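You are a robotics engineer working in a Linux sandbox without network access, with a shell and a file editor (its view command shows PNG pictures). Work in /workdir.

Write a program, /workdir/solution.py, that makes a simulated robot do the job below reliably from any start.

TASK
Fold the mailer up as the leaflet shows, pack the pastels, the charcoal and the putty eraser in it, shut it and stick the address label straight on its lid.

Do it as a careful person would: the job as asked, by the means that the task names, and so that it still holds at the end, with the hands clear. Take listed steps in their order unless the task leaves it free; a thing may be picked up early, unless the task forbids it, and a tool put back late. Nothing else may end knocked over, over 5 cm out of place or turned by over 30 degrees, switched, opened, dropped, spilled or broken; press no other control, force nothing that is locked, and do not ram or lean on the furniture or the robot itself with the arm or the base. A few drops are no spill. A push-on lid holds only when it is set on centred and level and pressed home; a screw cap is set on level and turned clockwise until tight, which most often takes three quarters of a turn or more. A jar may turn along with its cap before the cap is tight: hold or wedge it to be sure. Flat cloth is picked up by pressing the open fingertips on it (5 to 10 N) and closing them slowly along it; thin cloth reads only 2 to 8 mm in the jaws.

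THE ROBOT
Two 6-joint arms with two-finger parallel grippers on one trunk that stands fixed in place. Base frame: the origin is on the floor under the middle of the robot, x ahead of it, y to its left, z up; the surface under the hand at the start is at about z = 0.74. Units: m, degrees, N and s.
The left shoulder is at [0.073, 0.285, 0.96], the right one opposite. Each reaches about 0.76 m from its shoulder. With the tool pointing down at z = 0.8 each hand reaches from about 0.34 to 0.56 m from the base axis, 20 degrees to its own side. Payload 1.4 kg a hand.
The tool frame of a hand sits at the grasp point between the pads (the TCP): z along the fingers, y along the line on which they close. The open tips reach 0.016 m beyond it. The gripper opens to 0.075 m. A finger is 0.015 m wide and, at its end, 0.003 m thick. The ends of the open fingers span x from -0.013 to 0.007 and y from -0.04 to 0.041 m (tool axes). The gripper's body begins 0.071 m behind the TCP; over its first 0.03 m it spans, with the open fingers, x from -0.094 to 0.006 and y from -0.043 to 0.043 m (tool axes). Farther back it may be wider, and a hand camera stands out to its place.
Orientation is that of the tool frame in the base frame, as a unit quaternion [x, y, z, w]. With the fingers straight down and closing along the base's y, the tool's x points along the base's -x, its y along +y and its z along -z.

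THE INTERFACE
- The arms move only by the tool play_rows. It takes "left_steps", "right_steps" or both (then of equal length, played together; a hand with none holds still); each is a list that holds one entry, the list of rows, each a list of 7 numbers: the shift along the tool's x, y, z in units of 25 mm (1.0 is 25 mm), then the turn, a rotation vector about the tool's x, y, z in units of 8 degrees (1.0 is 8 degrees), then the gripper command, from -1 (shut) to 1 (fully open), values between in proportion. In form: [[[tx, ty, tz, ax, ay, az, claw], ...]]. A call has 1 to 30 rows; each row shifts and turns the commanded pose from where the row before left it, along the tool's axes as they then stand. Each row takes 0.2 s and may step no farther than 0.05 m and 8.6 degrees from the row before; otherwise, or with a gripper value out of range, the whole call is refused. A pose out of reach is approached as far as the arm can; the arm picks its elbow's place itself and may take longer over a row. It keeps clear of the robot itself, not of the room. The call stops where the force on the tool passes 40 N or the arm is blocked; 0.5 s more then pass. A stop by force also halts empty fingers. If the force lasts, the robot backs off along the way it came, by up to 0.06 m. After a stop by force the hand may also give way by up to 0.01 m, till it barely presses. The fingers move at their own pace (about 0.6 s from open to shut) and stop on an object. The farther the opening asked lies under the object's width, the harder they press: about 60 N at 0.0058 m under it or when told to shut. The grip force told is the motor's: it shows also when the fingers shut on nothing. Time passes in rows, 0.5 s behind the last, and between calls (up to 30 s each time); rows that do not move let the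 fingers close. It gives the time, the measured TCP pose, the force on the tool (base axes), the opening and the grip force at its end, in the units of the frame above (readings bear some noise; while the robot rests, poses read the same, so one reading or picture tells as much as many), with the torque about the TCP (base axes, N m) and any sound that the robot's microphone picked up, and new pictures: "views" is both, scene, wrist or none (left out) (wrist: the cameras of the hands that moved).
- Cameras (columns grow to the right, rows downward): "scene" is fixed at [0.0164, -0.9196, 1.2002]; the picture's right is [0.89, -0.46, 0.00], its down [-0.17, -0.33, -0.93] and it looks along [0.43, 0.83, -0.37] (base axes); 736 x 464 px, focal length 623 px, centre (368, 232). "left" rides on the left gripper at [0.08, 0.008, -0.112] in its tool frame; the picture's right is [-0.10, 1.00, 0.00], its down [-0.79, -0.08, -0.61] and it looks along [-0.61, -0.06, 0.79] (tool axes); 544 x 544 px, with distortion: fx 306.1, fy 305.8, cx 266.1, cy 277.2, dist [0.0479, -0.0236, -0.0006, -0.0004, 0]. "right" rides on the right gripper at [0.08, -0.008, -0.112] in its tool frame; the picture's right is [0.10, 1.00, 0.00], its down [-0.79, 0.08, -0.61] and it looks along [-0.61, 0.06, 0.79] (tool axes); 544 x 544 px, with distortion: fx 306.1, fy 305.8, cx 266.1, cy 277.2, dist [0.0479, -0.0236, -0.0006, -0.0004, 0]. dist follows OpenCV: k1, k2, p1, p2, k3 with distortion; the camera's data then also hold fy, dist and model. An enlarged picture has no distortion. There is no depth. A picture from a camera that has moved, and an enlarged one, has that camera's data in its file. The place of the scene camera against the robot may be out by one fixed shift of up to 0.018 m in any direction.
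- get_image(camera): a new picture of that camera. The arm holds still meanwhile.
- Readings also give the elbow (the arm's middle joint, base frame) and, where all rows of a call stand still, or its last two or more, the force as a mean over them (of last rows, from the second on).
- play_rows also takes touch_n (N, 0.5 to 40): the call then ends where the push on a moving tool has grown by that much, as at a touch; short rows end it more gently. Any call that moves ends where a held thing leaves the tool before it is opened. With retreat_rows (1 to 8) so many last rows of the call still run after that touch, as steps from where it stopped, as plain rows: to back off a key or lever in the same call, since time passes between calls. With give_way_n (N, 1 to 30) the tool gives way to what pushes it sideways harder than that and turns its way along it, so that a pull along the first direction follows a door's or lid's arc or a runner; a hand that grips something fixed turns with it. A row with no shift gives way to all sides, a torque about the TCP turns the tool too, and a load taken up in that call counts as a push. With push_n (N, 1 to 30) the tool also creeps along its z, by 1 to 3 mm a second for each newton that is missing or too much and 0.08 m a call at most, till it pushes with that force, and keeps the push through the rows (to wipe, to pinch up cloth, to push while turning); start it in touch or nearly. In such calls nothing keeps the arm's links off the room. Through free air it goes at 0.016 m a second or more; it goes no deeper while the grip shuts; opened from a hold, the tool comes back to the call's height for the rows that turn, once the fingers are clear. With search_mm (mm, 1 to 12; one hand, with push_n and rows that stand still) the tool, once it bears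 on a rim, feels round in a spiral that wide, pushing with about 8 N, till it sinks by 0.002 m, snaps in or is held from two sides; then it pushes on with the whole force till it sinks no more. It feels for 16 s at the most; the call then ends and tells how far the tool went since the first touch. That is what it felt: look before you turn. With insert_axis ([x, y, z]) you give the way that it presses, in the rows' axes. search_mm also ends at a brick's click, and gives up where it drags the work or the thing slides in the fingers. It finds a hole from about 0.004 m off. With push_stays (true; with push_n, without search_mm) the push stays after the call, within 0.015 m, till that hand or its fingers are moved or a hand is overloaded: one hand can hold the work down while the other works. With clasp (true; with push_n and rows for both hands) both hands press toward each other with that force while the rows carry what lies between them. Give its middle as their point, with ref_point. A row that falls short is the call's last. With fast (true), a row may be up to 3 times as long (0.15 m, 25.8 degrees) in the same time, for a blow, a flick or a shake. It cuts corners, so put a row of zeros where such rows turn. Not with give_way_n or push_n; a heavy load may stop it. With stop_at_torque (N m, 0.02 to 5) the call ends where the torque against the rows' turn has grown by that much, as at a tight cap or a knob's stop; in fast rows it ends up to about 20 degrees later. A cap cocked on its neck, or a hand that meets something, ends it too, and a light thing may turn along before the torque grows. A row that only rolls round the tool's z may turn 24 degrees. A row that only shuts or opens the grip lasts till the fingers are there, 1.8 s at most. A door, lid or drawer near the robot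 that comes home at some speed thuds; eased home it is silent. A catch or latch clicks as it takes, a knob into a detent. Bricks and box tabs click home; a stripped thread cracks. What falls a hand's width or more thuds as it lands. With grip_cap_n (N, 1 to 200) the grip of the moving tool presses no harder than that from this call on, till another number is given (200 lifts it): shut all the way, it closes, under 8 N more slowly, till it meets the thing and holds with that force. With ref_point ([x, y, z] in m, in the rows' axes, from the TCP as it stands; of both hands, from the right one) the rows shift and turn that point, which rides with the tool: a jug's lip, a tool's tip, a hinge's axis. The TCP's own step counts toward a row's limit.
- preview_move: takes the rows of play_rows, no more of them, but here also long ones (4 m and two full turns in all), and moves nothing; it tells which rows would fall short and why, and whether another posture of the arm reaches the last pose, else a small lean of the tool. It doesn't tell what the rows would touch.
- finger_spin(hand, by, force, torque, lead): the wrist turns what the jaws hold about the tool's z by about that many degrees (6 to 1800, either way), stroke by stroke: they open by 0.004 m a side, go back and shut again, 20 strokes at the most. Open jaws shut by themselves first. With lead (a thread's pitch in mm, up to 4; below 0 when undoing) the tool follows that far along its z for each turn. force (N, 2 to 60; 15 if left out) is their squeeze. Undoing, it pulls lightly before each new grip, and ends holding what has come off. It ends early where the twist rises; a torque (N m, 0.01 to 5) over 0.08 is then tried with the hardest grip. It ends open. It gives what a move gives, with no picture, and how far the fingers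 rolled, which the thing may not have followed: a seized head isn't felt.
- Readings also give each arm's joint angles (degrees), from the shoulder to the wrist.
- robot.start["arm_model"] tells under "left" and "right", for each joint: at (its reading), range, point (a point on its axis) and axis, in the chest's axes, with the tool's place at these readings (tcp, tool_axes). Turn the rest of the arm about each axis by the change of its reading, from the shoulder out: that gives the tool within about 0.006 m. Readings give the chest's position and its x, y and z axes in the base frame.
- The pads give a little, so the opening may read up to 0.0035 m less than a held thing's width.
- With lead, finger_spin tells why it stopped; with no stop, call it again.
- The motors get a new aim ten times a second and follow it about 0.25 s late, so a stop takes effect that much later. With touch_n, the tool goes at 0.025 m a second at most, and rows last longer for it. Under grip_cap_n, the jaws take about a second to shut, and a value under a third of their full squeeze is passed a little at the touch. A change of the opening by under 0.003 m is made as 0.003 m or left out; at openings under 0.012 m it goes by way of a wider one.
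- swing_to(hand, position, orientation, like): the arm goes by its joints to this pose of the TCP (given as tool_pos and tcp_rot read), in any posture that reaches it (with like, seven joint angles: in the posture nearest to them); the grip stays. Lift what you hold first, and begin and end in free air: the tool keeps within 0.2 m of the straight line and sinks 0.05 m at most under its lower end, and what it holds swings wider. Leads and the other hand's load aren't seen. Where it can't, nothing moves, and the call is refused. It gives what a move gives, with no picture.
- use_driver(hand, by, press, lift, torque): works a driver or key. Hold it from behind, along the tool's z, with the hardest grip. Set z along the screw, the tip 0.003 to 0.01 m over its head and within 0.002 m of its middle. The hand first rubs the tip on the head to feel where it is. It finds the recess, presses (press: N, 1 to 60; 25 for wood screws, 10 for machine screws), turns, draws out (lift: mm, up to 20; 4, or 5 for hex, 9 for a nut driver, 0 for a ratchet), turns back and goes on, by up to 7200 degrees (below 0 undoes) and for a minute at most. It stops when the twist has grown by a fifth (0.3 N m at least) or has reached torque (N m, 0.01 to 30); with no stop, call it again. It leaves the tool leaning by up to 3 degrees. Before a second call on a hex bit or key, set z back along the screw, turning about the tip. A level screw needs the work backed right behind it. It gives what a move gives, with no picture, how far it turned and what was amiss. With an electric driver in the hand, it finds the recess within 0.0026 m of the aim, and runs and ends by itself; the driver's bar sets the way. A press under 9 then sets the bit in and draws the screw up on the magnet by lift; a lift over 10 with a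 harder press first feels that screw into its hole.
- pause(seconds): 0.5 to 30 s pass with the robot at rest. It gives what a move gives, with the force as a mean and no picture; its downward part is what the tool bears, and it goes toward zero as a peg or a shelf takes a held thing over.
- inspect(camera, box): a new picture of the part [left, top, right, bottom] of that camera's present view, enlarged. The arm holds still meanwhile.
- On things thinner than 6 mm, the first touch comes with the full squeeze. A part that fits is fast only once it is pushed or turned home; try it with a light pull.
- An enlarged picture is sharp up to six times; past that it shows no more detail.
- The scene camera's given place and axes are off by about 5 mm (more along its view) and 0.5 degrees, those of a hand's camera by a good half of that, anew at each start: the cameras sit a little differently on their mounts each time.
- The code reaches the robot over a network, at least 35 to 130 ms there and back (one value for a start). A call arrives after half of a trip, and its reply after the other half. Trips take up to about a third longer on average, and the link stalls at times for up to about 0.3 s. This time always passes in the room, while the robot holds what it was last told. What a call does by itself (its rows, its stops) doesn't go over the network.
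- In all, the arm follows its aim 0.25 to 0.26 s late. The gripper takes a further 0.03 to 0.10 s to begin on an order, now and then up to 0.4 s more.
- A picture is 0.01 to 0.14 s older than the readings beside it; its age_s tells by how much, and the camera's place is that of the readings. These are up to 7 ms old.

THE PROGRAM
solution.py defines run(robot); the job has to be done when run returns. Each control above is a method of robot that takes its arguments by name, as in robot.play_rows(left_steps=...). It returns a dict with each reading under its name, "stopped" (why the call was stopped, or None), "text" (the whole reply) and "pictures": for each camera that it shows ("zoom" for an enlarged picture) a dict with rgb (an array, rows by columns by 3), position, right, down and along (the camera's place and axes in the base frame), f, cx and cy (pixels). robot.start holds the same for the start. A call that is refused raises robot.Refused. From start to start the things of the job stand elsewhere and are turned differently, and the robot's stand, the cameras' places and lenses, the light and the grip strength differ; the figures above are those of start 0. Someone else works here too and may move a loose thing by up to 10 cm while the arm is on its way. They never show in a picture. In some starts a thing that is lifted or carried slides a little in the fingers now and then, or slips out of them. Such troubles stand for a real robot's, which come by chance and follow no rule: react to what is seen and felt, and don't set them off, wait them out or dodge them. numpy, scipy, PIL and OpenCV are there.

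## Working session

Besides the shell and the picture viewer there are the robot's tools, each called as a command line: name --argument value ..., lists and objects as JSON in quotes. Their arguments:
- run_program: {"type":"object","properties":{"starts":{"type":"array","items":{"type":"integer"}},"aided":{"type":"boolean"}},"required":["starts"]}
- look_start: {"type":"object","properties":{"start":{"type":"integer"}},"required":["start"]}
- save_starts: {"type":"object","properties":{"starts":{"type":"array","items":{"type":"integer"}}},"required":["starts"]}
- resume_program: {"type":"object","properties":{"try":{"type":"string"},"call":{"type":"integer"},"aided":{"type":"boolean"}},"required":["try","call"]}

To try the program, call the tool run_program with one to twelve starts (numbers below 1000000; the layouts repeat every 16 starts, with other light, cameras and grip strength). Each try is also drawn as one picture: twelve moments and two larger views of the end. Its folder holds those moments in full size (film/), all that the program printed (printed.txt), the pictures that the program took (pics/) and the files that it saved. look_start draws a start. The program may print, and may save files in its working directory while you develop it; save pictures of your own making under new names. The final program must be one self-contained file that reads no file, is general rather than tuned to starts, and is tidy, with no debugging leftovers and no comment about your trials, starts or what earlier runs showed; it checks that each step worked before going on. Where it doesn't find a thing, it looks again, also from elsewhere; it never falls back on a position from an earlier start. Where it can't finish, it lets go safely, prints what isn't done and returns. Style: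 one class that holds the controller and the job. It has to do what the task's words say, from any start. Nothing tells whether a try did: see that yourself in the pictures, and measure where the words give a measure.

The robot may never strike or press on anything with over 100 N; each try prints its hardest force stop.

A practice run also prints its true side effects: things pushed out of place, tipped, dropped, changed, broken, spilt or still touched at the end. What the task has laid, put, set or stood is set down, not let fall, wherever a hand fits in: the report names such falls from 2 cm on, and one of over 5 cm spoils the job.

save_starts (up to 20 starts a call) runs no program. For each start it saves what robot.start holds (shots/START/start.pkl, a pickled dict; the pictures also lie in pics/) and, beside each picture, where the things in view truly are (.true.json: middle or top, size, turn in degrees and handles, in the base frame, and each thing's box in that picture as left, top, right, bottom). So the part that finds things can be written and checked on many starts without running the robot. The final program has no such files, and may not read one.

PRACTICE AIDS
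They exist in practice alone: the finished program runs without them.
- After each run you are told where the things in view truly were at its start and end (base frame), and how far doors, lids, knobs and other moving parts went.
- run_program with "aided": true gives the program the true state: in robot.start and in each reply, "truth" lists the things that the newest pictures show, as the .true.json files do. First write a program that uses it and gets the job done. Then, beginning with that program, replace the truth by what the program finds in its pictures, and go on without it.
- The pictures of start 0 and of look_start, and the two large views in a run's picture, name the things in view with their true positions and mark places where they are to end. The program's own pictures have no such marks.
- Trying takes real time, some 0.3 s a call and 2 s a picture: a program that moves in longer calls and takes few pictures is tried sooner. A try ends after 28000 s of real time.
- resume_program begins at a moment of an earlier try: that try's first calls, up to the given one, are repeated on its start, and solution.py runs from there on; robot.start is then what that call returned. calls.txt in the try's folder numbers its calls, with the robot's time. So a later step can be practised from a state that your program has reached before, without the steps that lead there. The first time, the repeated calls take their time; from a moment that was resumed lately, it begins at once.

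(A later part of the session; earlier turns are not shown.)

View /workdir/v/scenes0.png

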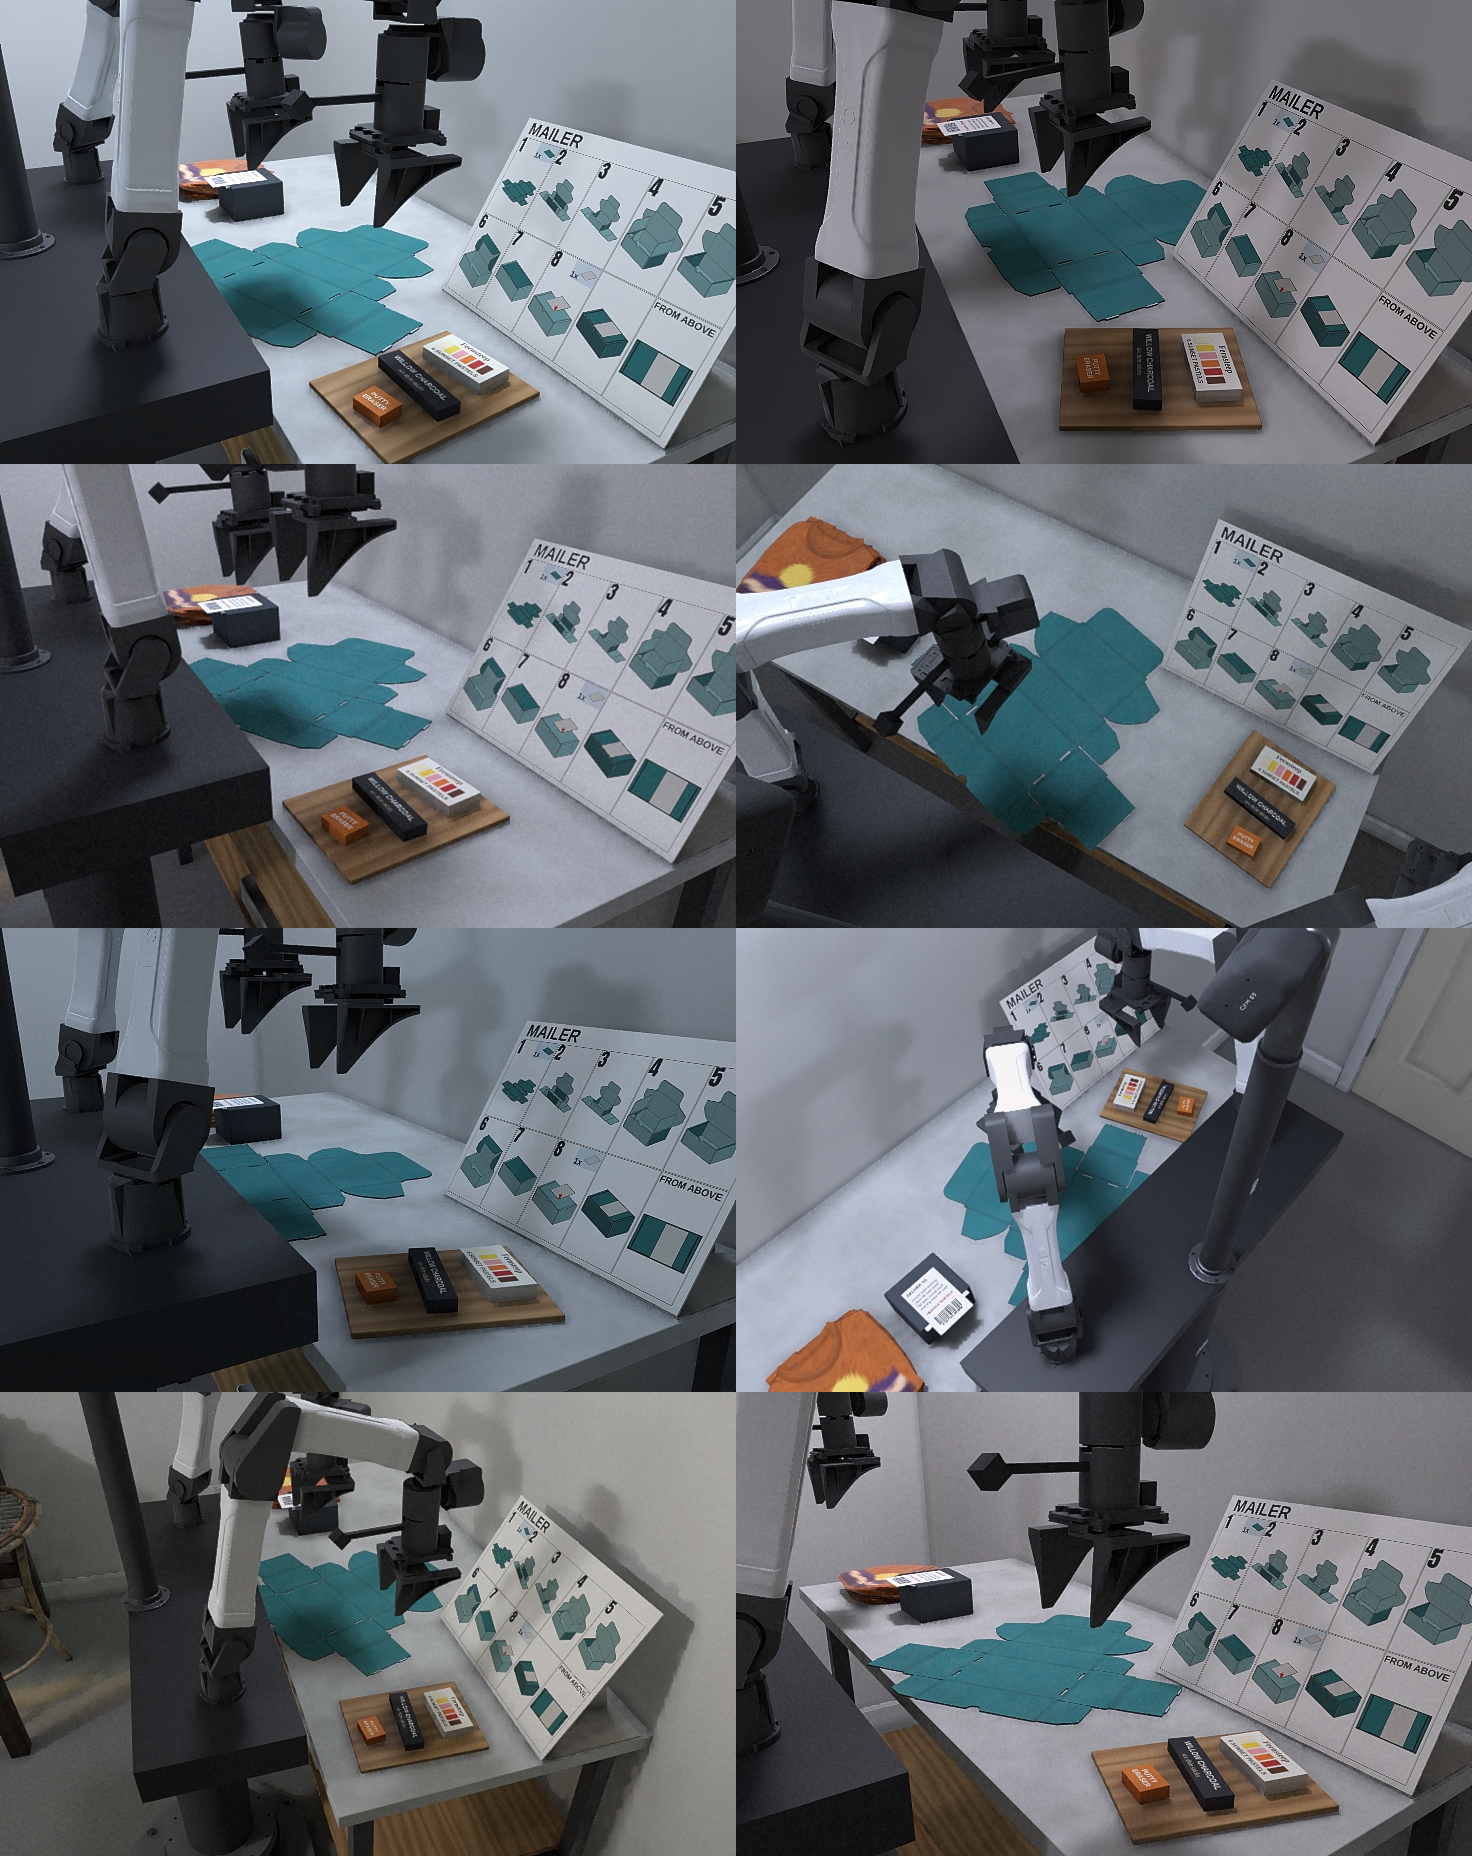

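View /workdir/v/scenes1.png

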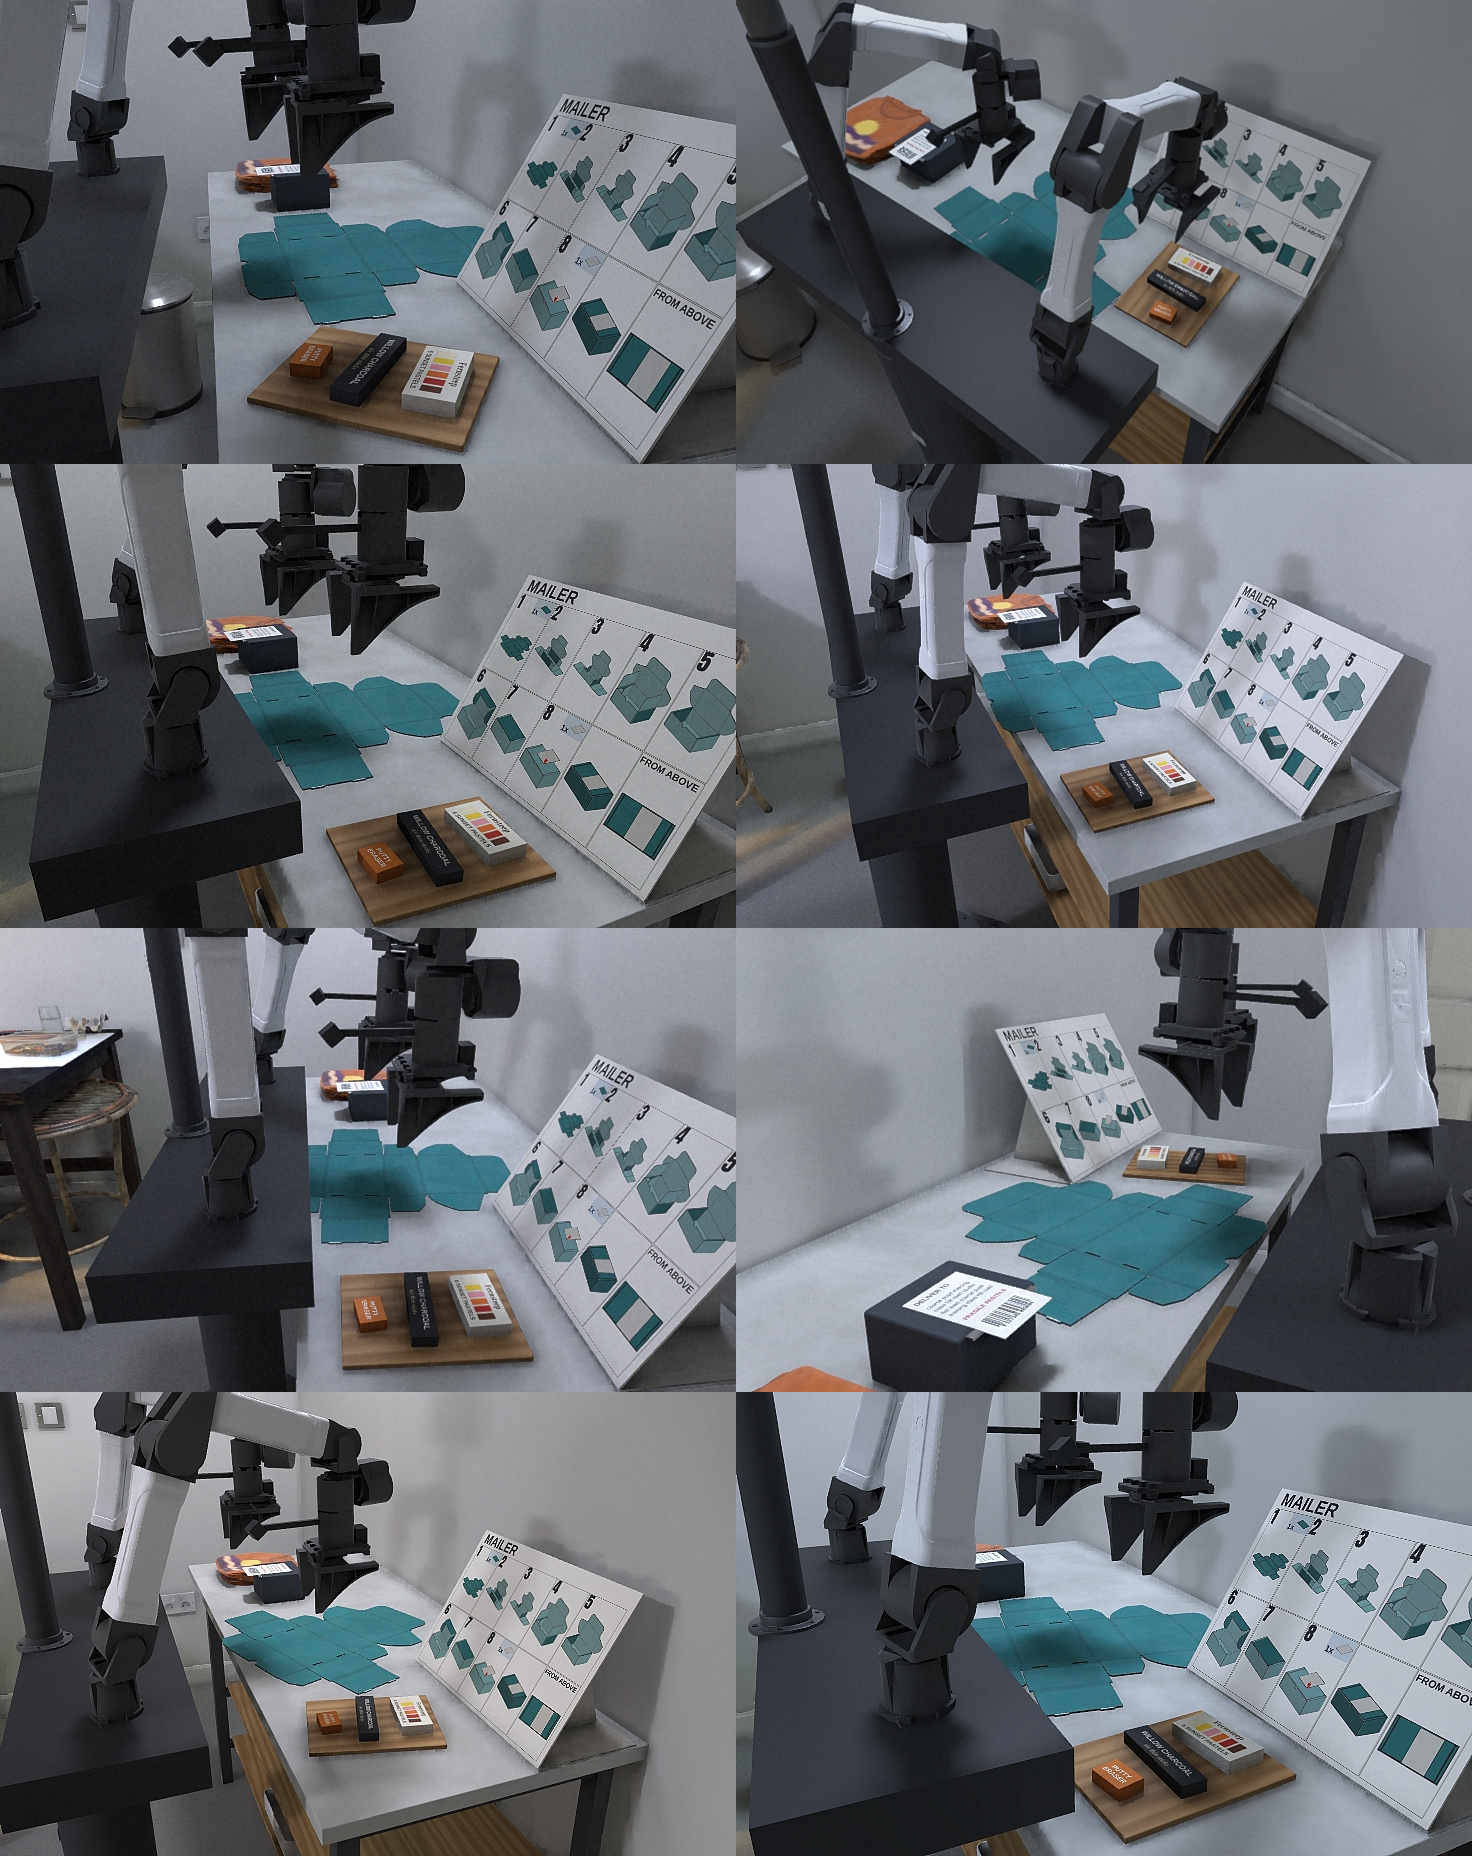

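```bash
cd /workdir; cat > solution.py <<'E'
import json, pickle
import numpy as np
def run(robot):
    print([a for a in dir(robot) if not a.startswith('_')])
    print(json.dumps(robot.start.get('truth'), indent=0)[:200])
    for box in ([440,110,600,250],[580,130,736,300],[440,210,600,360],[560,260,736,440]):
        r = robot.inspect(camera='scene', box=box)
    print(r['text'])
    pickle.dump(robot.start.get('truth'), open('truth.pkl','wb'))
E
```

```text
(no output)
```

run_program --starts '[0]' --aided true

```text
start 0: the program ran to its end; ended at 0 s after 4 calls; force stops 0; side effects: none; picture: runs/002_start0/film.png
truly, at the start (base frame, m): mailer middle [0.307, -0.049, 0.741], turned -68.0 degrees; pastels middle [0.428, -0.384, 0.757], turned -81.0 degrees; mailer inside top [0.311, -0.048, 0.743], turned -68.0 degrees; charcoal middle [0.354, -0.392, 0.756], turned -87.0 degrees; putty eraser middle [0.291, -0.409, 0.756], turned -76.0 degrees; label middle [0.348, 0.33, 0.815], turned -90.0 degrees; mailer left outer wall middle [0.257, 0.075, 0.741], turned to -0.0 degrees (shut 90.0, open 0.0); mailer right inner wall middle [0.386, -0.245, 0.741], turned to 0.0 degrees (shut 90.0, open 0.0); mailer front wall middle [0.22, -0.084, 0.741], turned to 0.0 degrees (shut 90.0, open 0.0); picking board middle [0.364, -0.391, 0.744], turned -84.0 degrees; mailer left front ear middle [0.175, 0.029, 0.741], turned to -0.0 degrees (shut 90.0, open 0.0); mailer right wall top middle [0.371, -0.21, 0.741], turned to 0.0 degrees (shut 90.0, open 0.0); mailer back wall middle [0.395, -0.014, 0.741], turned to -0.0 degrees (shut 90.0, open 0.0); mailer left wall top middle [0.243, 0.111, 0.741], turned to 0.0 degrees (shut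 90.0, open 0.0); mailer right front ear middle [0.266, -0.197, 0.741], turned to -0.0 degrees (shut 90.0, open 0.0); mailer left back ear middle [0.348, 0.098, 0.741], turned to 0.0 degrees (shut 90.0, open 0.0)
truly, at the end (base frame, m): mailer middle [0.307, -0.049, 0.741], turned -68.0 degrees; pastels middle [0.428, -0.384, 0.757], turned -81.0 degrees; mailer inside top [0.311, -0.048, 0.743], turned -68.0 degrees; charcoal middle [0.354, -0.392, 0.756], turned -87.0 degrees; putty eraser middle [0.291, -0.409, 0.756], turned -76.0 degrees; label middle [0.348, 0.33, 0.815], turned -90.0 degrees; mailer left outer wall middle [0.257, 0.075, 0.741], turned to -0.0 degrees (shut 90.0, open 0.0); mailer right inner wall middle [0.386, -0.245, 0.741], turned to 0.0 degrees (shut 90.0, open 0.0); mailer front wall middle [0.22, -0.084, 0.741], turned to 0.0 degrees (shut 90.0, open 0.0); picking board middle [0.364, -0.391, 0.744], turned -84.0 degrees; mailer left front ear middle [0.175, 0.029, 0.741], turned to -0.0 degrees (shut 90.0, open 0.0); mailer right wall top middle [0.371, -0.21, 0.741], turned to 0.0 degrees (shut 90.0, open 0.0); mailer back wall middle [0.395, -0.014, 0.741], turned to -0.0 degrees (shut 90.0, open 0.0); mailer left wall top middle [0.243, 0.111, 0.741], turned to 0.0 degrees (shut 90.0, open 0.0); mailer right front ear middle [0.266, -0.197, 0.741], turned to -0.0 degrees (shut 90.0, open 0.0); mailer left back ear middle [0.348, 0.098, 0.741], turned to 0.0 degrees (shut 90.0, open 0.0)
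truly, parts that move: mailer left outer wall turns from 90 (shut) to 0 (open) degrees: -0 at the start, -0 to -0 on the way, -0 at the end; mailer right inner wall turns from 90 (shut) to 0 (open) degrees: 0 at the start, 0 to 0 on the way, 0 at the end; mailer front wall turns from 90 (shut) to 0 (open) degrees: 0 at the start, 0 to 0 on the way, 0 at the end; mailer left front ear turns from 90 (shut) to 0 (open) degrees: -0 at the start, -0 to -0 on the way, -0 at the end; mailer right wall top turns from 90 (shut) to 0 (open) degrees: 0 at the start, 0 to 0 on the way, 0 at the end; mailer back wall turns from 90 (shut) to 0 (open) degrees: -0 at the start, -0 to -0 on the way, -0 at the end; mailer left wall top turns from 90 (shut) to 0 (open) degrees: 0 at the start, 0 to 0 on the way, 0 at the end; mailer right front ear turns from 90 (shut) to 0 (open) degrees: -0 at the start, -0 to -0 on the way, -0 at the end
['Refused', 'start']
[
{
"name": "mailer",
"centre": [
0.307,
-0.049,
0.741
],
"size": [
0.196,
0.118,
0.003
],
"yaw": -68.0,
"tilt": 0,
"foot_top_z": [
0.74,
0.743
]
},
{
"name": "pastels",
"centre": [
0.428,
-0.384,
0.7
2.58 times; it has an f, cx and cy of its own
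```

```bash
cd /workdir; ls -R runs/002_start0; cat runs/002_start0/calls.txt; python3 - <<'E'
from PIL import Image
import glob,pickle
fs=sorted(glob.glob('runs/002_start0/pics/*zoom*.png'))
ims=[Image.open(f) for f in fs]
print([i.size for i in ims])
W=Image.new('RGB',(1500,1000))
for i,im in enumerate(ims): W.paste(im,((i%2)*750,(i//2)*500))
W.save('v/leaf.png')
for t in pickle.load(open(glob.glob('runs/002_start0/**/truth.pkl',recursive=True)[0],'rb')): print(t)
E
```

```text
runs/002_start0:
calls.txt
film
film.png
pics
printed.txt
solution.py
truth.pkl

runs/002_start0/film:
00_0s.png
01_0s.png
02_0s.png
03_0s.png
04_0s.png
05_0s.png
06_0s.png
07_0s.png
08_0s.png
09_0s.png
10_0s.png
11_0s.png

runs/002_start0/pics:
000_left.json
000_left.png
000_right.json
000_right.png
000_scene.json
000_scene.png
001_zoom.json
001_zoom.png
002_zoom.json
002_zoom.png
003_zoom.json
003_zoom.png
004_zoom.json
004_zoom.png
1 0.1 s inspect
2 0.1 s inspect
3 0.2 s inspect
4 0.2 s inspect
[(736, 464), (736, 464), (736, 464), (736, 464)]
{'name': 'mailer', 'centre': [0.307, -0.049, 0.741], 'size': [0.196, 0.118, 0.003], 'yaw': -68.0, 'tilt': 0, 'foot_top_z': [0.74, 0.743]}
{'name': 'pastels', 'centre': [0.428, -0.384, 0.757], 'size': [0.1, 0.052, 0.018], 'yaw': -81.0, 'tilt': 0, 'foot_top_z': [0.748, 0.766]}
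{'name': 'mailer inside', 'top': [0.311, -0.048, 0.743], 'size': [0.152, 0.091], 'yaw': -68.0}
{'name': 'charcoal', 'centre': [0.354, -0.392, 0.756], 'size': [0.125, 0.032, 0.016], 'yaw': -87.0, 'tilt': 0, 'foot_top_z': [0.748, 0.764]}
{'name': 'putty eraser', 'centre': [0.291, -0.409, 0.756], 'size': [0.046, 0.034, 0.016], 'yaw': -76.0, 'tilt': 0, 'foot_top_z': [0.748, 0.764]}
{'name': 'label', 'centre': [0.348, 0.33, 0.815], 'size': [0.076, 0.114, 0.0], 'yaw': -90.0, 'tilt': 0, 'foot_top_z': [0.814, 0.816]}
{'name': 'mailer left outer wall', 'centre': [0.257, 0.075, 0.741], 'moves': 'turns', 'axis': [0.93, 0.37, 0.0], 'pivot': [0.271, 0.042, 0.741], 'now': -0.0, 'shut_open': [90.0, 0.0]}
{'name': 'mailer right inner wall', 'centre': [0.386, -0.245, 0.741], 'handles': [[0.396, -0.271, 0.741]], 'moves': 'turns', 'axis': [-0.93, -0.37, 0.0], 'pivot': [0.373, -0.213, 0.741], 'now': 0.0, 'shut_open': [90.0, 0.0]}
{'name': 'mailer front wall', 'centre': [0.22, -0.084, 0.741], 'moves': 'turns', 'axis': [-0.37, 0.93, 0.0], 'pivot': [0.252, -0.071, 0.741], 'now': 0.0, 'shut_open': [90.0, 0.0]}
{'name': 'picking board', 'centre': [0.364, -0.391, 0.744], 'size': [0.17, 0.22, 0.008], 'yaw': -84.0, 'tilt': 0, 'foot_top_z': [0.74, 0.748]}
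{'name': 'mailer left front ear', 'centre': [0.175, 0.029, 0.741], 'handles': [[0.171, 0.049, 0.741]], 'moves': 'turns', 'axis': [0.93, 0.37, 0.0], 'pivot': [0.183, 0.003, 0.741], 'now': -0.0, 'shut_open': [90.0, 0.0]}
{'name': 'mailer right wall top', 'centre': [0.371, -0.21, 0.741], 'moves': 'turns', 'axis': [-0.93, -0.37, 0.0], 'pivot': [0.37, -0.206, 0.741], 'now': 0.0, 'shut_open': [90.0, 0.0]}
{'name': 'mailer back wall', 'centre': [0.395, -0.014, 0.741], 'moves': 'turns', 'axis': [0.37, -0.93, 0.0], 'pivot': [0.362, -0.027, 0.741], 'now': -0.0, 'shut_open': [90.0, 0.0]}
{'name': 'mailer left wall top', 'centre': [0.243, 0.111, 0.741], 'moves': 'turns', 'axis': [0.93, 0.37, 0.0], 'pivot': [0.244, 0.108, 0.741], 'now': 0.0, 'shut_open': [90.0, 0.0]}
{'name': 'mailer right front ear', 'centre': [0.266, -0.197, 0.741], 'handles': [[0.277, -0.214, 0.741]], 'moves': 'turns', 'axis': [-0.93, -0.37, 0.0], 'pivot': [0.254, -0.173, 0.741], 'now': -0.0, 'shut_open': [90.0, 0.0]}
{'name': 'mailer left back ear', 'centre': [0.348, 0.098, 0.741], 'handles': [[0.337, 0.116, 0.741]], 'moves': 'turns', 'axis': [0.93, 0.37, 0.0], 'pivot': [0.36, 0.074, 0.741], 'now': 0.0, 'shut_open': [90.0, 0.0]}
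```

View /workdir/v/leaf.png

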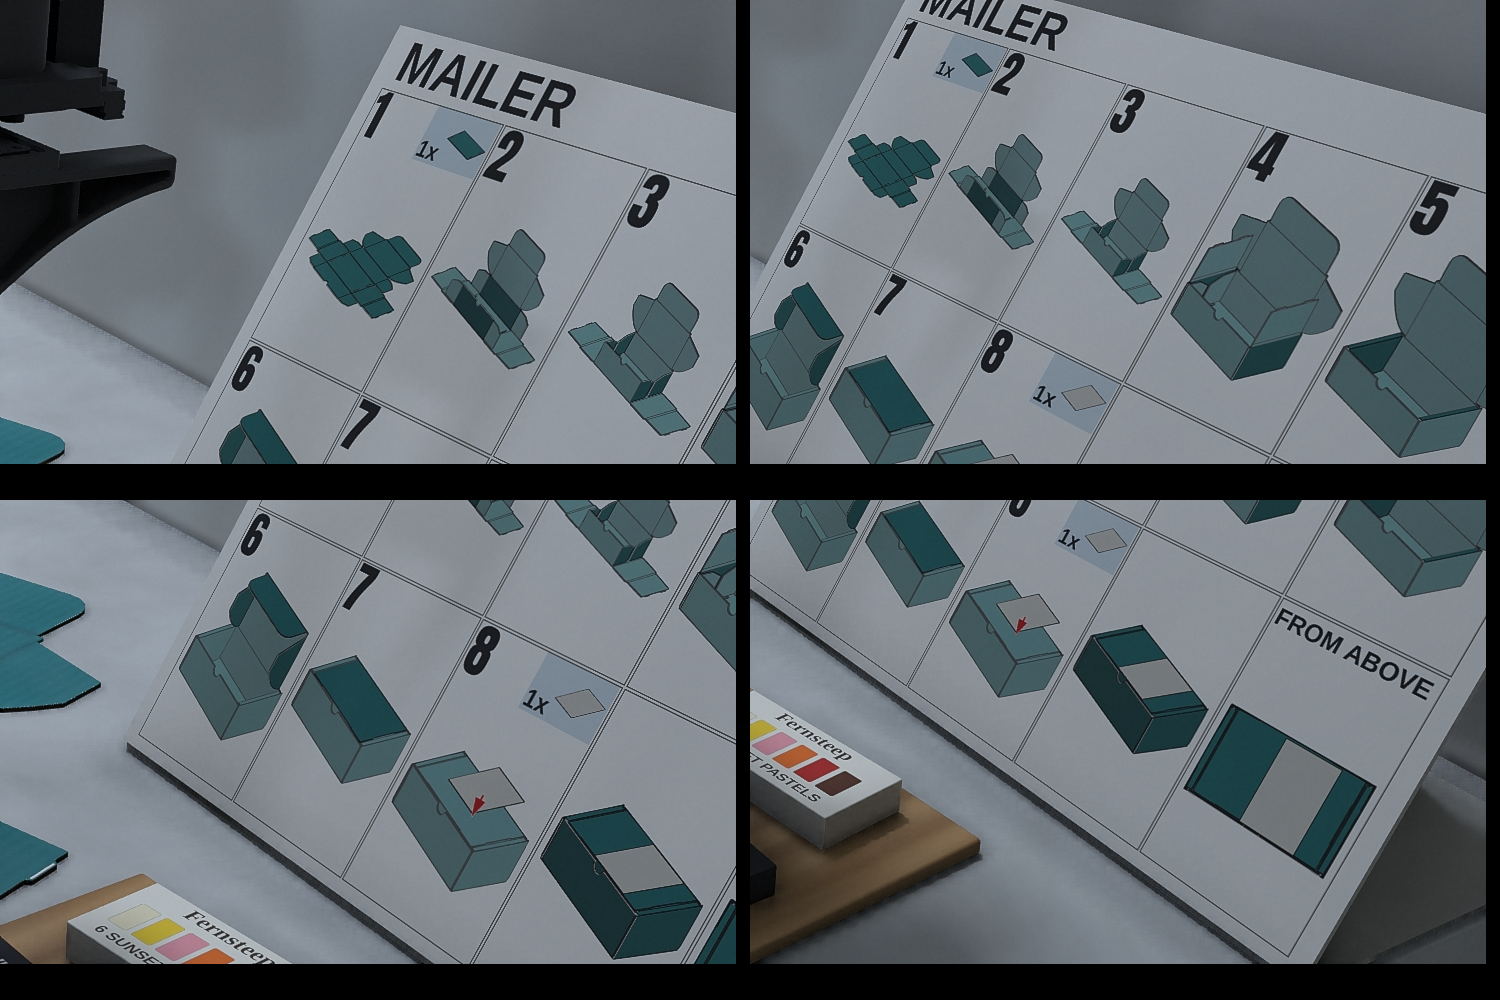

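```bash
cd /workdir; mkdir -p dev; cat > dev/lib0.py <<'E'
import json, pickle, time, os, sys
import numpy as np, cv2
from scipy.spatial.transform import Rotation as Rot
np.set_printoptions(precision=4, suppress=True, linewidth=160)
def rv(v): return Rot.from_rotvec(np.radians(v)).as_matrix()
def rx(a): return rv([a,0,0])
def ry(a): return rv([0,a,0])
def rz(a): return rv([0,0,a])
def logr(R): return np.degrees(Rot.from_matrix(R).as_rotvec())
DOWN = np.diag([-1.,1,-1])
class Dev:
    def __init__(s, robot):
        s.robot=robot; s.r=robot.start; s.n=0
        s.cmd={h:s.meas(h) for h in ('left','right')}
        s.g={'left':1.,'right':1.}
        s.log=[]
    def meas(s,h):
        return np.array(s.r[h+'_tool_pos']), Rot.from_quat(s.r[h+'_tcp_rot']).as_matrix()
    def rows(s,h,p,R,n=None,g=None,step=0.03,turn=7):
        p0,R0=s.cmd[h]; p=np.array(p,float)
        w=logr(R0.T@R)
        if n is None: n=int(max(1,np.ceil(np.linalg.norm(p-p0)/step),np.ceil(np.linalg.norm(w)/turn)))
        if g is not None: s.g[h]=g
        out=[]
        for i in range(n):
            Ri=R0@rv(w*i/n)
            out.append([*(Ri.T@(p-p0)/n/0.025),*(w/n/8),s.g[h]])
        s.cmd[h]=(p,R)
        return [[float(x) for x in r] for r in out]
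    def play(s,rows,**kw):
        n=max(len(v) for v in rows.values())
        rows={h:v+[[0,0,0,0,0,0,s.g[h]]]*(n-len(v)) for h,v in rows.items()}
        for i in range(0,n,30):
            s.r=s.robot.play_rows(**{h+'_steps':[v[i:i+30]] for h,v in rows.items()},**kw); s.n+=1
            if s.r['stopped']: print('STOP',s.r['stopped']); break
        return s.r
    def go(s,h,p,R,g=None,n=None,**kw):
        return s.play({h:s.rows(h,p,R,n,g)},**kw)
    def show(s,h,tag=''):
        p,R=s.meas(h); pc,Rc=s.cmd[h]
        print(s.n,tag,h,'t',s.r['t'],'p',p,'err',np.round((p-pc)*1000,1),np.round(logr(R@Rc.T),1),'F',s.r[h+'_wrist_force'],'q',s.r[h+'_joint angles'])
    def pic(s,c):
        r=s.robot.get_image(camera=c); s.n+=1
        return r
E
cat > dev/e.py <<'E'
def run(robot):
    print(os.getcwd(), os.path.exists('/workdir/dev/lib0.py'))
    d=Dev(robot); t0=time.time()
    th={}
    def note(r):
        for t in r.get('truth',[]): th[t['name']]=t
    note(robot.start)
    d.go('right',[0.30,-0.3,1.0],DOWN); d.show('right'); print(d.r['text']); print(d.r.keys())
    for i in range(3):
        d.go('right',*d.cmd['right']); d.show('right','still')
    for i in range(5):
        d.go('right',d.cmd['right'][0]+[0.002,0,0],DOWN); d.show('right','+2x')
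    for i in range(5):
        d.go('right',d.cmd['right'][0]+[-0.002,0,0],DOWN); d.show('right','-2x')
    print('real',time.time()-t0)
    for p,R in [([0.36,0.0,1.02],ry(15)@DOWN),([0.45,0.03,1.02],ry(10)@DOWN),([0.42,0.1,0.95],ry(10)@DOWN),([0.36,-0.05,0.92],DOWN),([0.45,0.0,0.9],DOWN)]:
        d.go('left',p,R); d.show('left')
        r=d.pic('left'); note(r)
    print(r.keys())
    print('real',time.time()-t0)
    for t in th.values(): print(t)
E
cat > mk.sh <<'E'
#!/bin/bash
cd /workdir; cat "$@" > solution.py; python3 -m py_compile solution.py && echo built
E
chmod +x mk.sh; ./mk.sh dev/lib0.py dev/e.py
```

```text
built
```

run_program --starts '[11]' --aided true

```text
start 11: the program ran to its end; ended at 19 s after 24 calls; force stops 0; side effects: none; picture: runs/003_start11/film.png
truly, at the start (base frame, m): mailer middle [0.353, 0.055, 0.741], turned -94.0 degrees; pastels middle [0.438, -0.364, 0.757], turned -88.0 degrees; mailer inside top [0.357, 0.055, 0.743], turned -94.0 degrees; charcoal middle [0.363, -0.362, 0.756], turned -94.0 degrees; putty eraser middle [0.299, -0.371, 0.756], turned -83.0 degrees; label middle [0.398, 0.38, 0.815], turned -90.0 degrees; mailer front wall middle [0.259, 0.062, 0.741], turned to -0.0 degrees (shut 90.0, open 0.0); mailer right inner wall middle [0.339, -0.155, 0.741], turned to 0.0 degrees (shut 90.0, open 0.0); picking board middle [0.373, -0.362, 0.744], turned -91.0 degrees; mailer right wall top middle [0.342, -0.117, 0.741], turned to 0.0 degrees (shut 90.0, open 0.0); mailer right front ear middle [0.252, -0.06, 0.741], turned to -0.0 degrees (shut 90.0, open 0.0); mailer left front ear middle [0.268, 0.183, 0.741], turned to 0.0 degrees (shut 90.0, open 0.0); mailer right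 outer wall middle [0.344, -0.078, 0.741], turned to -0.0 degrees (shut 90.0, open 0.0); mailer left outer wall middle [0.362, 0.189, 0.741], turned to 0.0 degrees (shut 90.0, open 0.0); mailer back wall middle [0.447, 0.049, 0.741], turned to 0.0 degrees (shut 90.0, open 0.0); mailer left wall top middle [0.364, 0.228, 0.741], turned to 0.0 degrees (shut 90.0, open 0.0)
truly, at the end (base frame, m): mailer middle [0.353, 0.055, 0.741], turned -94.0 degrees; pastels middle [0.438, -0.364, 0.757], turned -88.0 degrees; mailer inside top [0.357, 0.055, 0.743], turned -94.0 degrees; charcoal middle [0.363, -0.362, 0.756], turned -94.0 degrees; putty eraser middle [0.299, -0.371, 0.756], turned -83.0 degrees; label middle [0.398, 0.38, 0.815], turned -90.0 degrees; mailer front wall middle [0.259, 0.062, 0.741], turned to -0.0 degrees (shut 90.0, open 0.0); mailer right front ear middle [0.252, -0.06, 0.741], turned to -0.0 degrees (shut 90.0, open 0.0); mailer right outer wall middle [0.344, -0.078, 0.741], turned to -0.0 degrees (shut 90.0, open 0.0); mailer right wall top middle [0.342, -0.117, 0.741], turned to 0.0 degrees (shut 90.0, open 0.0); mailer back wall middle [0.447, 0.049, 0.741], turned to 0.0 degrees (shut 90.0, open 0.0); mailer right back ear middle [0.438, -0.072, 0.741], turned to 0.0 degrees (shut 90.0, open 0.0); mailer left front ear middle [0.268, 0.183, 0.741], turned to 0.0 degrees (shut 90.0, open 0.0); mailer right inner wall middle [0.339, -0.155, 0.741], turned to 0.0 degrees (shut 90.0, open 0.0); mailer left outer wall middle [0.362, 0.189, 0.741], turned to 0.0 degrees (shut 90.0, open 0.0); mailer left back ear middle [0.454, 0.17, 0.741], turned to 0.0 degrees (shut 90.0, open 0.0)
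truly, parts that move: mailer front wall turns from 90 (shut) to 0 (open) degrees: -0 at the start, -0 to -0 on the way, -0 at the end; mailer right inner wall turns from 90 (shut) to 0 (open) degrees: 0 at the start, 0 to 0 on the way, 0 at the end; mailer right wall top turns from 90 (shut) to 0 (open) degrees: 0 at the start, 0 to 0 on the way, 0 at the end; mailer right front ear turns from 90 (shut) to 0 (open) degrees: -0 at the start, -0 to -0 on the way, -0 at the end; mailer left front ear turns from 90 (shut) to 0 (open) degrees: 0 at the start, 0 to 0 on the way, 0 at the end; mailer right outer wall turns from 90 (shut) to 0 (open) degrees: -0 at the start, -0 to -0 on the way, -0 at the end; mailer left outer wall turns from 90 (shut) to 0 (open) degrees: 0 at the start, 0 to 0 on the way, 0 at the end; mailer back wall turns from 90 (shut) to 0 (open) degrees: 0 at the start, 0 to 0 on the way, 0 at the end
62, 0.741], 'moves': 'turns', 'axis': [0.07, 1.0, 0.0], 'pivot': [0.294, 0.059, 0.741], 'now': -0.0, 'shut_open': [90.0, 0.0]}
{'name': 'mailer right inner wall', 'centre': [0.339, -0.155, 0.741], 'handles': [[0.337, -0.183, 0.741]], 'moves': 'turns', 'axis': [-1.0, 0.07, 0.0], 'pivot': [0.341, -0.12, 0.741], 'now': 0.0, 'shut_open': [90.0, 0.0]}
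{'name': 'picking board', 'centre': [0.373, -0.362, 0.744], 'size': [0.17, 0.22, 0.008], 'yaw': -91.0, 'tilt': 0, 'foot_top_z': [0.74, 0.748]}
{'name': 'mailer right wall top', 'centre': [0.342, -0.117, 0.741], 'moves': 'turns', 'axis': [-1.0, 0.07, 0.0], 'pivot': [0.342, -0.114, 0.741], 'now': 0.0, 'shut_open': [90.0, 0.0]}
{'name': 'mailer right front ear', 'centre': [0.252, -0.06, 0.741], 'handles': [[0.255, -0.08, 0.741]], 'moves': 'turns', 'axis': [-1.0, 0.07, 0.0], 'pivot': [0.252, -0.033, 0.741], 'now': -0.0, 'shut_open': [90.0, 0.0]}
{'name': 'mailer left front ear', 'centre': [0.268, 0.183, 0.741], 'handles': [[0.273, 0.203, 0.741]], 'moves': 'turns', 'axis': [1.0, -0.07, 0.0], 'pivot': [0.264, 0.156, 0.741], 'now': 0.0, 'shut_open': [90.0, 0.0]}
{'name': 'mailer right outer wall', 'centre': [0.344, -0.078, 0.741], 'moves': 'turns', 'axis': [-1.0, 0.07, 0.0], 'pivot': [0.347, -0.043, 0.741], 'now': -0.0, 'shut_open': [90.0, 0.0]}
{'name': 'mailer left outer wall', 'centre': [0.362, 0.189, 0.741], 'moves': 'turns', 'axis': [1.0, -0.07, 0.0], 'pivot': [0.359, 0.153, 0.741], 'now': 0.0, 'shut_open': [90.0, 0.0]}
{'name': 'mailer back wall', 'centre': [0.447, 0.049, 0.741], 'moves': 'turns', 'axis': [-0.07, -1.0, 0.0], 'pivot': [0.412, 0.051, 0.741], 'now': 0.0, 'shut_open': [90.0, 0.0]}
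{'name': 'mailer left wall top', 'centre': [0.364, 0.228, 0.741], 'moves': 'turns', 'axis': [1.0, -0.07, 0.0], 'pivot': [0.364, 0.224, 0.741], 'now': 0.0, 'shut_open': [90.0, 0.0]}
{'name': 'mailer right back ear', 'centre': [0.438, -0.072, 0.741], 'handles': [[0.433, -0.092, 0.741]], 'moves': 'turns', 'axis': [-1.0, 0.07, 0.0], 'pivot': [0.442, -0.046, 0.741], 'now': 0.0, 'shut_open': [90.0, 0.0]}
{'name': 'mailer left inner wall', 'centre': [0.367, 0.266, 0.741], 'handles': [[0.369, 0.293, 0.741]], 'moves': 'turns', 'axis': [1.0, -0.07, 0.0], 'pivot': [0.364, 0.231, 0.741], 'now': 0.0, 'shut_open': [90.0, 0.0]}
{'name': 'mailer left back ear', 'centre': [0.454, 0.17, 0.741], 'handles': [[0.451, 0.191, 0.741]], 'moves': 'turns', 'axis': [1.0, -0.07, 0.0], 'pivot': [0.454, 0.144, 0.741], 'now': 0.0, 'shut_open': [90.0, 0.0]}
```

```bash
cd /workdir; grep -v "^{'name" runs/003_start11/printed.txt | cut -c1-330; ls runs/003_start11/pics; cat > dev/mont.py <<'E'
import sys
from PIL import Image, ImageDraw
def mont(fs,out,cols=3,w=None):
    ims=[Image.open(f).convert('RGB') for f in fs]
    if w: ims=[i.resize((w,int(i.size[1]*w/i.size[0])),Image.LANCZOS) for i in ims]
    cw=max(i.size[0] for i in ims); ch=max(i.size[1] for i in ims)
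    W=Image.new('RGB',(cw*min(cols,len(ims)),ch*((len(ims)+cols-1)//cols)))
    for k,(f,i) in enumerate(zip(fs,ims)):
        ImageDraw.Draw(i).text((3,3),f.split('/')[-1],fill=(255,255,0))
        W.paste(i,((k%cols)*cw,(k//cols)*ch))
    W.save(out)
if __name__=='__main__':
    mont(sys.argv[3:],'/workdir/v/m.png',int(sys.argv[1]),int(sys.argv[2]))
E
python3 dev/mont.py 3 0 $(ls runs/003_start11/pics/*left.png)
```

```text
/workdir/runs/003_start11 True
1  right t 1.0 p [ 0.3028 -0.2974  0.9984] err [ 2.8  2.6 -1.6] [ 0.2 -0.2 -1. ] F [1.3, 0.3, -0.6] q [0.3, 3.0, 0.0, 97.3, 79.5, 89.8, 1.3]
t: 1.0
left_tool_pos: [0.2671, 0.0632, 0.9999]
left_tcp_rot: [0.006, 1.0, 0.0, 0.004]
left_wrist_force: [0.2, 0.3, -0.2]
left_ft_torque: [-0.02, -0.01, -0.01]
left_finger_gap: 0.075
left_finger_force: 0.1
left_joint angles: [43.6, 16.1, 0.0, 81.5, 82.0, 90.4, 42.8]
left_elbow: [0.127, 0.2359, 1.214]
right_tool_pos: [0.3028, -0.2974, 0.9984]
right_tcp_rot: [0.009, 1.0, 0.002, 0.002]
right_wrist_force: [1.3, 0.3, -0.6]
right_ft_torque: [0.04, -0.03, -0.06]
right_finger_gap: 0.075
right_finger_force: 0.1
right_joint angles: [0.3, 3.0, 0.0, 97.3, 79.5, 89.8, 1.3]
right_elbow: [0.094, -0.3001, 1.224]
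right joints allow a turn about the tool's z of: [120.0, -120.0]
chest position: [0.0002, -0.0, 0.96]
chest axes: [[1.0, 0.0, 0.0], [0.0, 1.0, 0.0], [0.0, 0.0, 1.0]]
dict_keys(['stopped', 'text', 't', 'left_tool_pos', 'left_tcp_rot', 'left_wrist_force', 'left_ft_torque', 'left_finger_gap', 'left_finger_force', 'left_joint angles', 'left_elbow', 'right_tool_pos', 'right_tcp_rot', 'right_wrist_force', 'right_ft_torque', 'right_finger_gap', 'right_finger_force', 'right_joint angles', 'right_elb
2 still right t 1.8 p [ 0.3018 -0.2983  0.9984] err [ 1.8  1.7 -1.6] [ 0.2  0.  -0.3] F [1.3, -0.6, -0.4] q [0.2, 3.0, 0.0, 97.3, 79.7, 89.8, 0.5]
3 still right t 2.6 p [ 0.3018 -0.2983  0.9984] err [ 1.8  1.7 -1.6] [ 0.2  0.  -0.3] F [1.9, 0.2, -1.6] q [0.2, 3.0, 0.0, 97.3, 79.7, 89.8, 0.5]
4 still right t 3.4 p [ 0.3018 -0.2983  0.9984] err [ 1.8  1.7 -1.6] [ 0.2  0.  -0.3] F [1.5, 0.4, -0.2] q [0.2, 3.0, 0.0, 97.3, 79.7, 89.8, 0.5]
5 +2x right t 4.2 p [ 0.3026 -0.2988  0.9992] err [ 0.6  1.2 -0.8] [ 0.2 -0.2 -0.3] F [-2.3, 0.4, -2.9] q [0.1, 3.1, 0.0, 97.1, 79.7, 89.8, 0.4]
6 +2x right t 5.0 p [ 0.3044 -0.2988  0.9999] err [ 0.4  1.2 -0.1] [ 0.2 -0.3 -0.2] F [-3.4, 1.0, -2.0] q [0.1, 3.4, 0.0, 96.5, 79.8, 89.8, 0.3]
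7 +2x right t 5.8 p [ 0.3068 -0.2987  0.9996] err [ 0.8  1.3 -0.4] [ 0.2 -0.3 -0.2] F [-4.9, 0.2, -3.2] q [0.1, 3.9, 0.0, 96.0, 79.8, 89.8, 0.3]
8 +2x right t 6.7 p [ 0.3086 -0.2992  0.9995] err [ 0.6  0.8 -0.5] [ 0.2 -0.3 -0.2] F [-3.9, 0.6, -1.9] q [0.0, 4.3, 0.0, 95.7, 79.8, 89.8, 0.2]
9 +2x right t 7.5 p [ 0.3111 -0.2991  1.0002] err [1.1 0.9 0.2] [ 0.2 -0.3 -0.2] F [-3.6, 0.0, -2.2] q [0.0, 4.8, 0.0, 94.9, 79.9, 89.8, 0.2]
10 -2x right t 8.3 p [ 0.3097 -0.2991  0.9995] err [ 1.7  0.9 -0.5] [ 0.2 -0.1 -0.2] F [4.4, -0.1, 1.7] q [0.0, 4.7, 0.0, 95.2, 80.0, 89.8, 0.2]
11 -2x right t 9.1 p [ 0.3087 -0.2992  0.9998] err [ 2.7  0.8 -0.2] [ 0.2 -0.1 -0.2] F [3.8, 0.7, 1.7] q [0.0, 4.5, 0.0, 95.4, 80.0, 89.8, 0.2]
12 -2x right t 9.9 p [ 0.306  -0.2989  1.    ] err [2.  1.1 0. ] [ 0.2 -0.1 -0.2] F [4.5, 0.0, 1.4] q [0.0, 3.9, 0.0, 96.0, 80.0, 89.8, 0.2]
13 -2x right t 10.7 p [ 0.304  -0.299   0.9996] err [ 2.   1.  -0.4] [ 0.2  0.  -0.2] F [3.6, -0.3, 1.9] q [0.0, 3.6, 0.0, 96.5, 80.0, 89.8, 0.2]
14 -2x right t 11.5 p [ 0.3008 -0.2989  0.9994] err [ 0.8  1.1 -0.6] [ 0.2  0.1 -0.2] F [3.7, 0.2, 1.6] q [0.0, 3.0, 0.0, 97.2, 80.0, 89.8, 0.2]
real 9.386590480804443
15  left t 12.5 p [0.2912 0.0478 1.0029] err [-68.8  47.8 -17.1] [ -0.2 -12.8   0.1] F [-5.2, 4.0, -2.4] q [41.8, 24.8, 0.0, 69.5, 87.2, 88.4, 41.8]
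17  left t 13.4 p [0.2986 0.0513 1.0041] err [-151.4   21.3  -15.9] [-0.6 -7.9  0.3] F [-4.2, 3.1, -3.3] q [40.6, 25.4, 0.0, 68.3, 87.6, 88.3, 40.8]
19  left t 15.1 p [0.2756 0.1233 0.9309] err [-144.4   23.3  -19.1] [ 0.4 -6.4  0.3] F [2.7, -2.9, 0.1] q [33.3, 13.0, 0.0, 102.0, 68.1, 88.4, 33.7]
21  left t 17.0 p [ 0.2205 -0.0259  0.8937] err [-139.5   24.1  -26.3] [-0.7 -6.9 -1.8] F [-2.2, 3.4, -0.4] q [60.5, 23.3, 0.0, 95.3, 57.3, 95.6, 58.4]
23  left t 18.5 p [0.3144 0.0219 0.8861] err [-135.6   21.9  -13.9] [ 0.  -8.   0.7] F [-4.0, 4.3, -0.6] q [45.3, 27.0, 0.0, 91.6, 55.8, 95.7, 45.7]
dict_keys(['stopped', 'text', 'taken', 'truth', 'pictures'])
real 18.37936758995056
000_left.json
000_left.png
000_right.json
000_right.png
000_scene.json
000_scene.png
018_left.json
018_left.png
020_left.json
020_left.png
022_left.json
022_left.png
025_left.json
025_left.png
027_left.json
027_left.png
```

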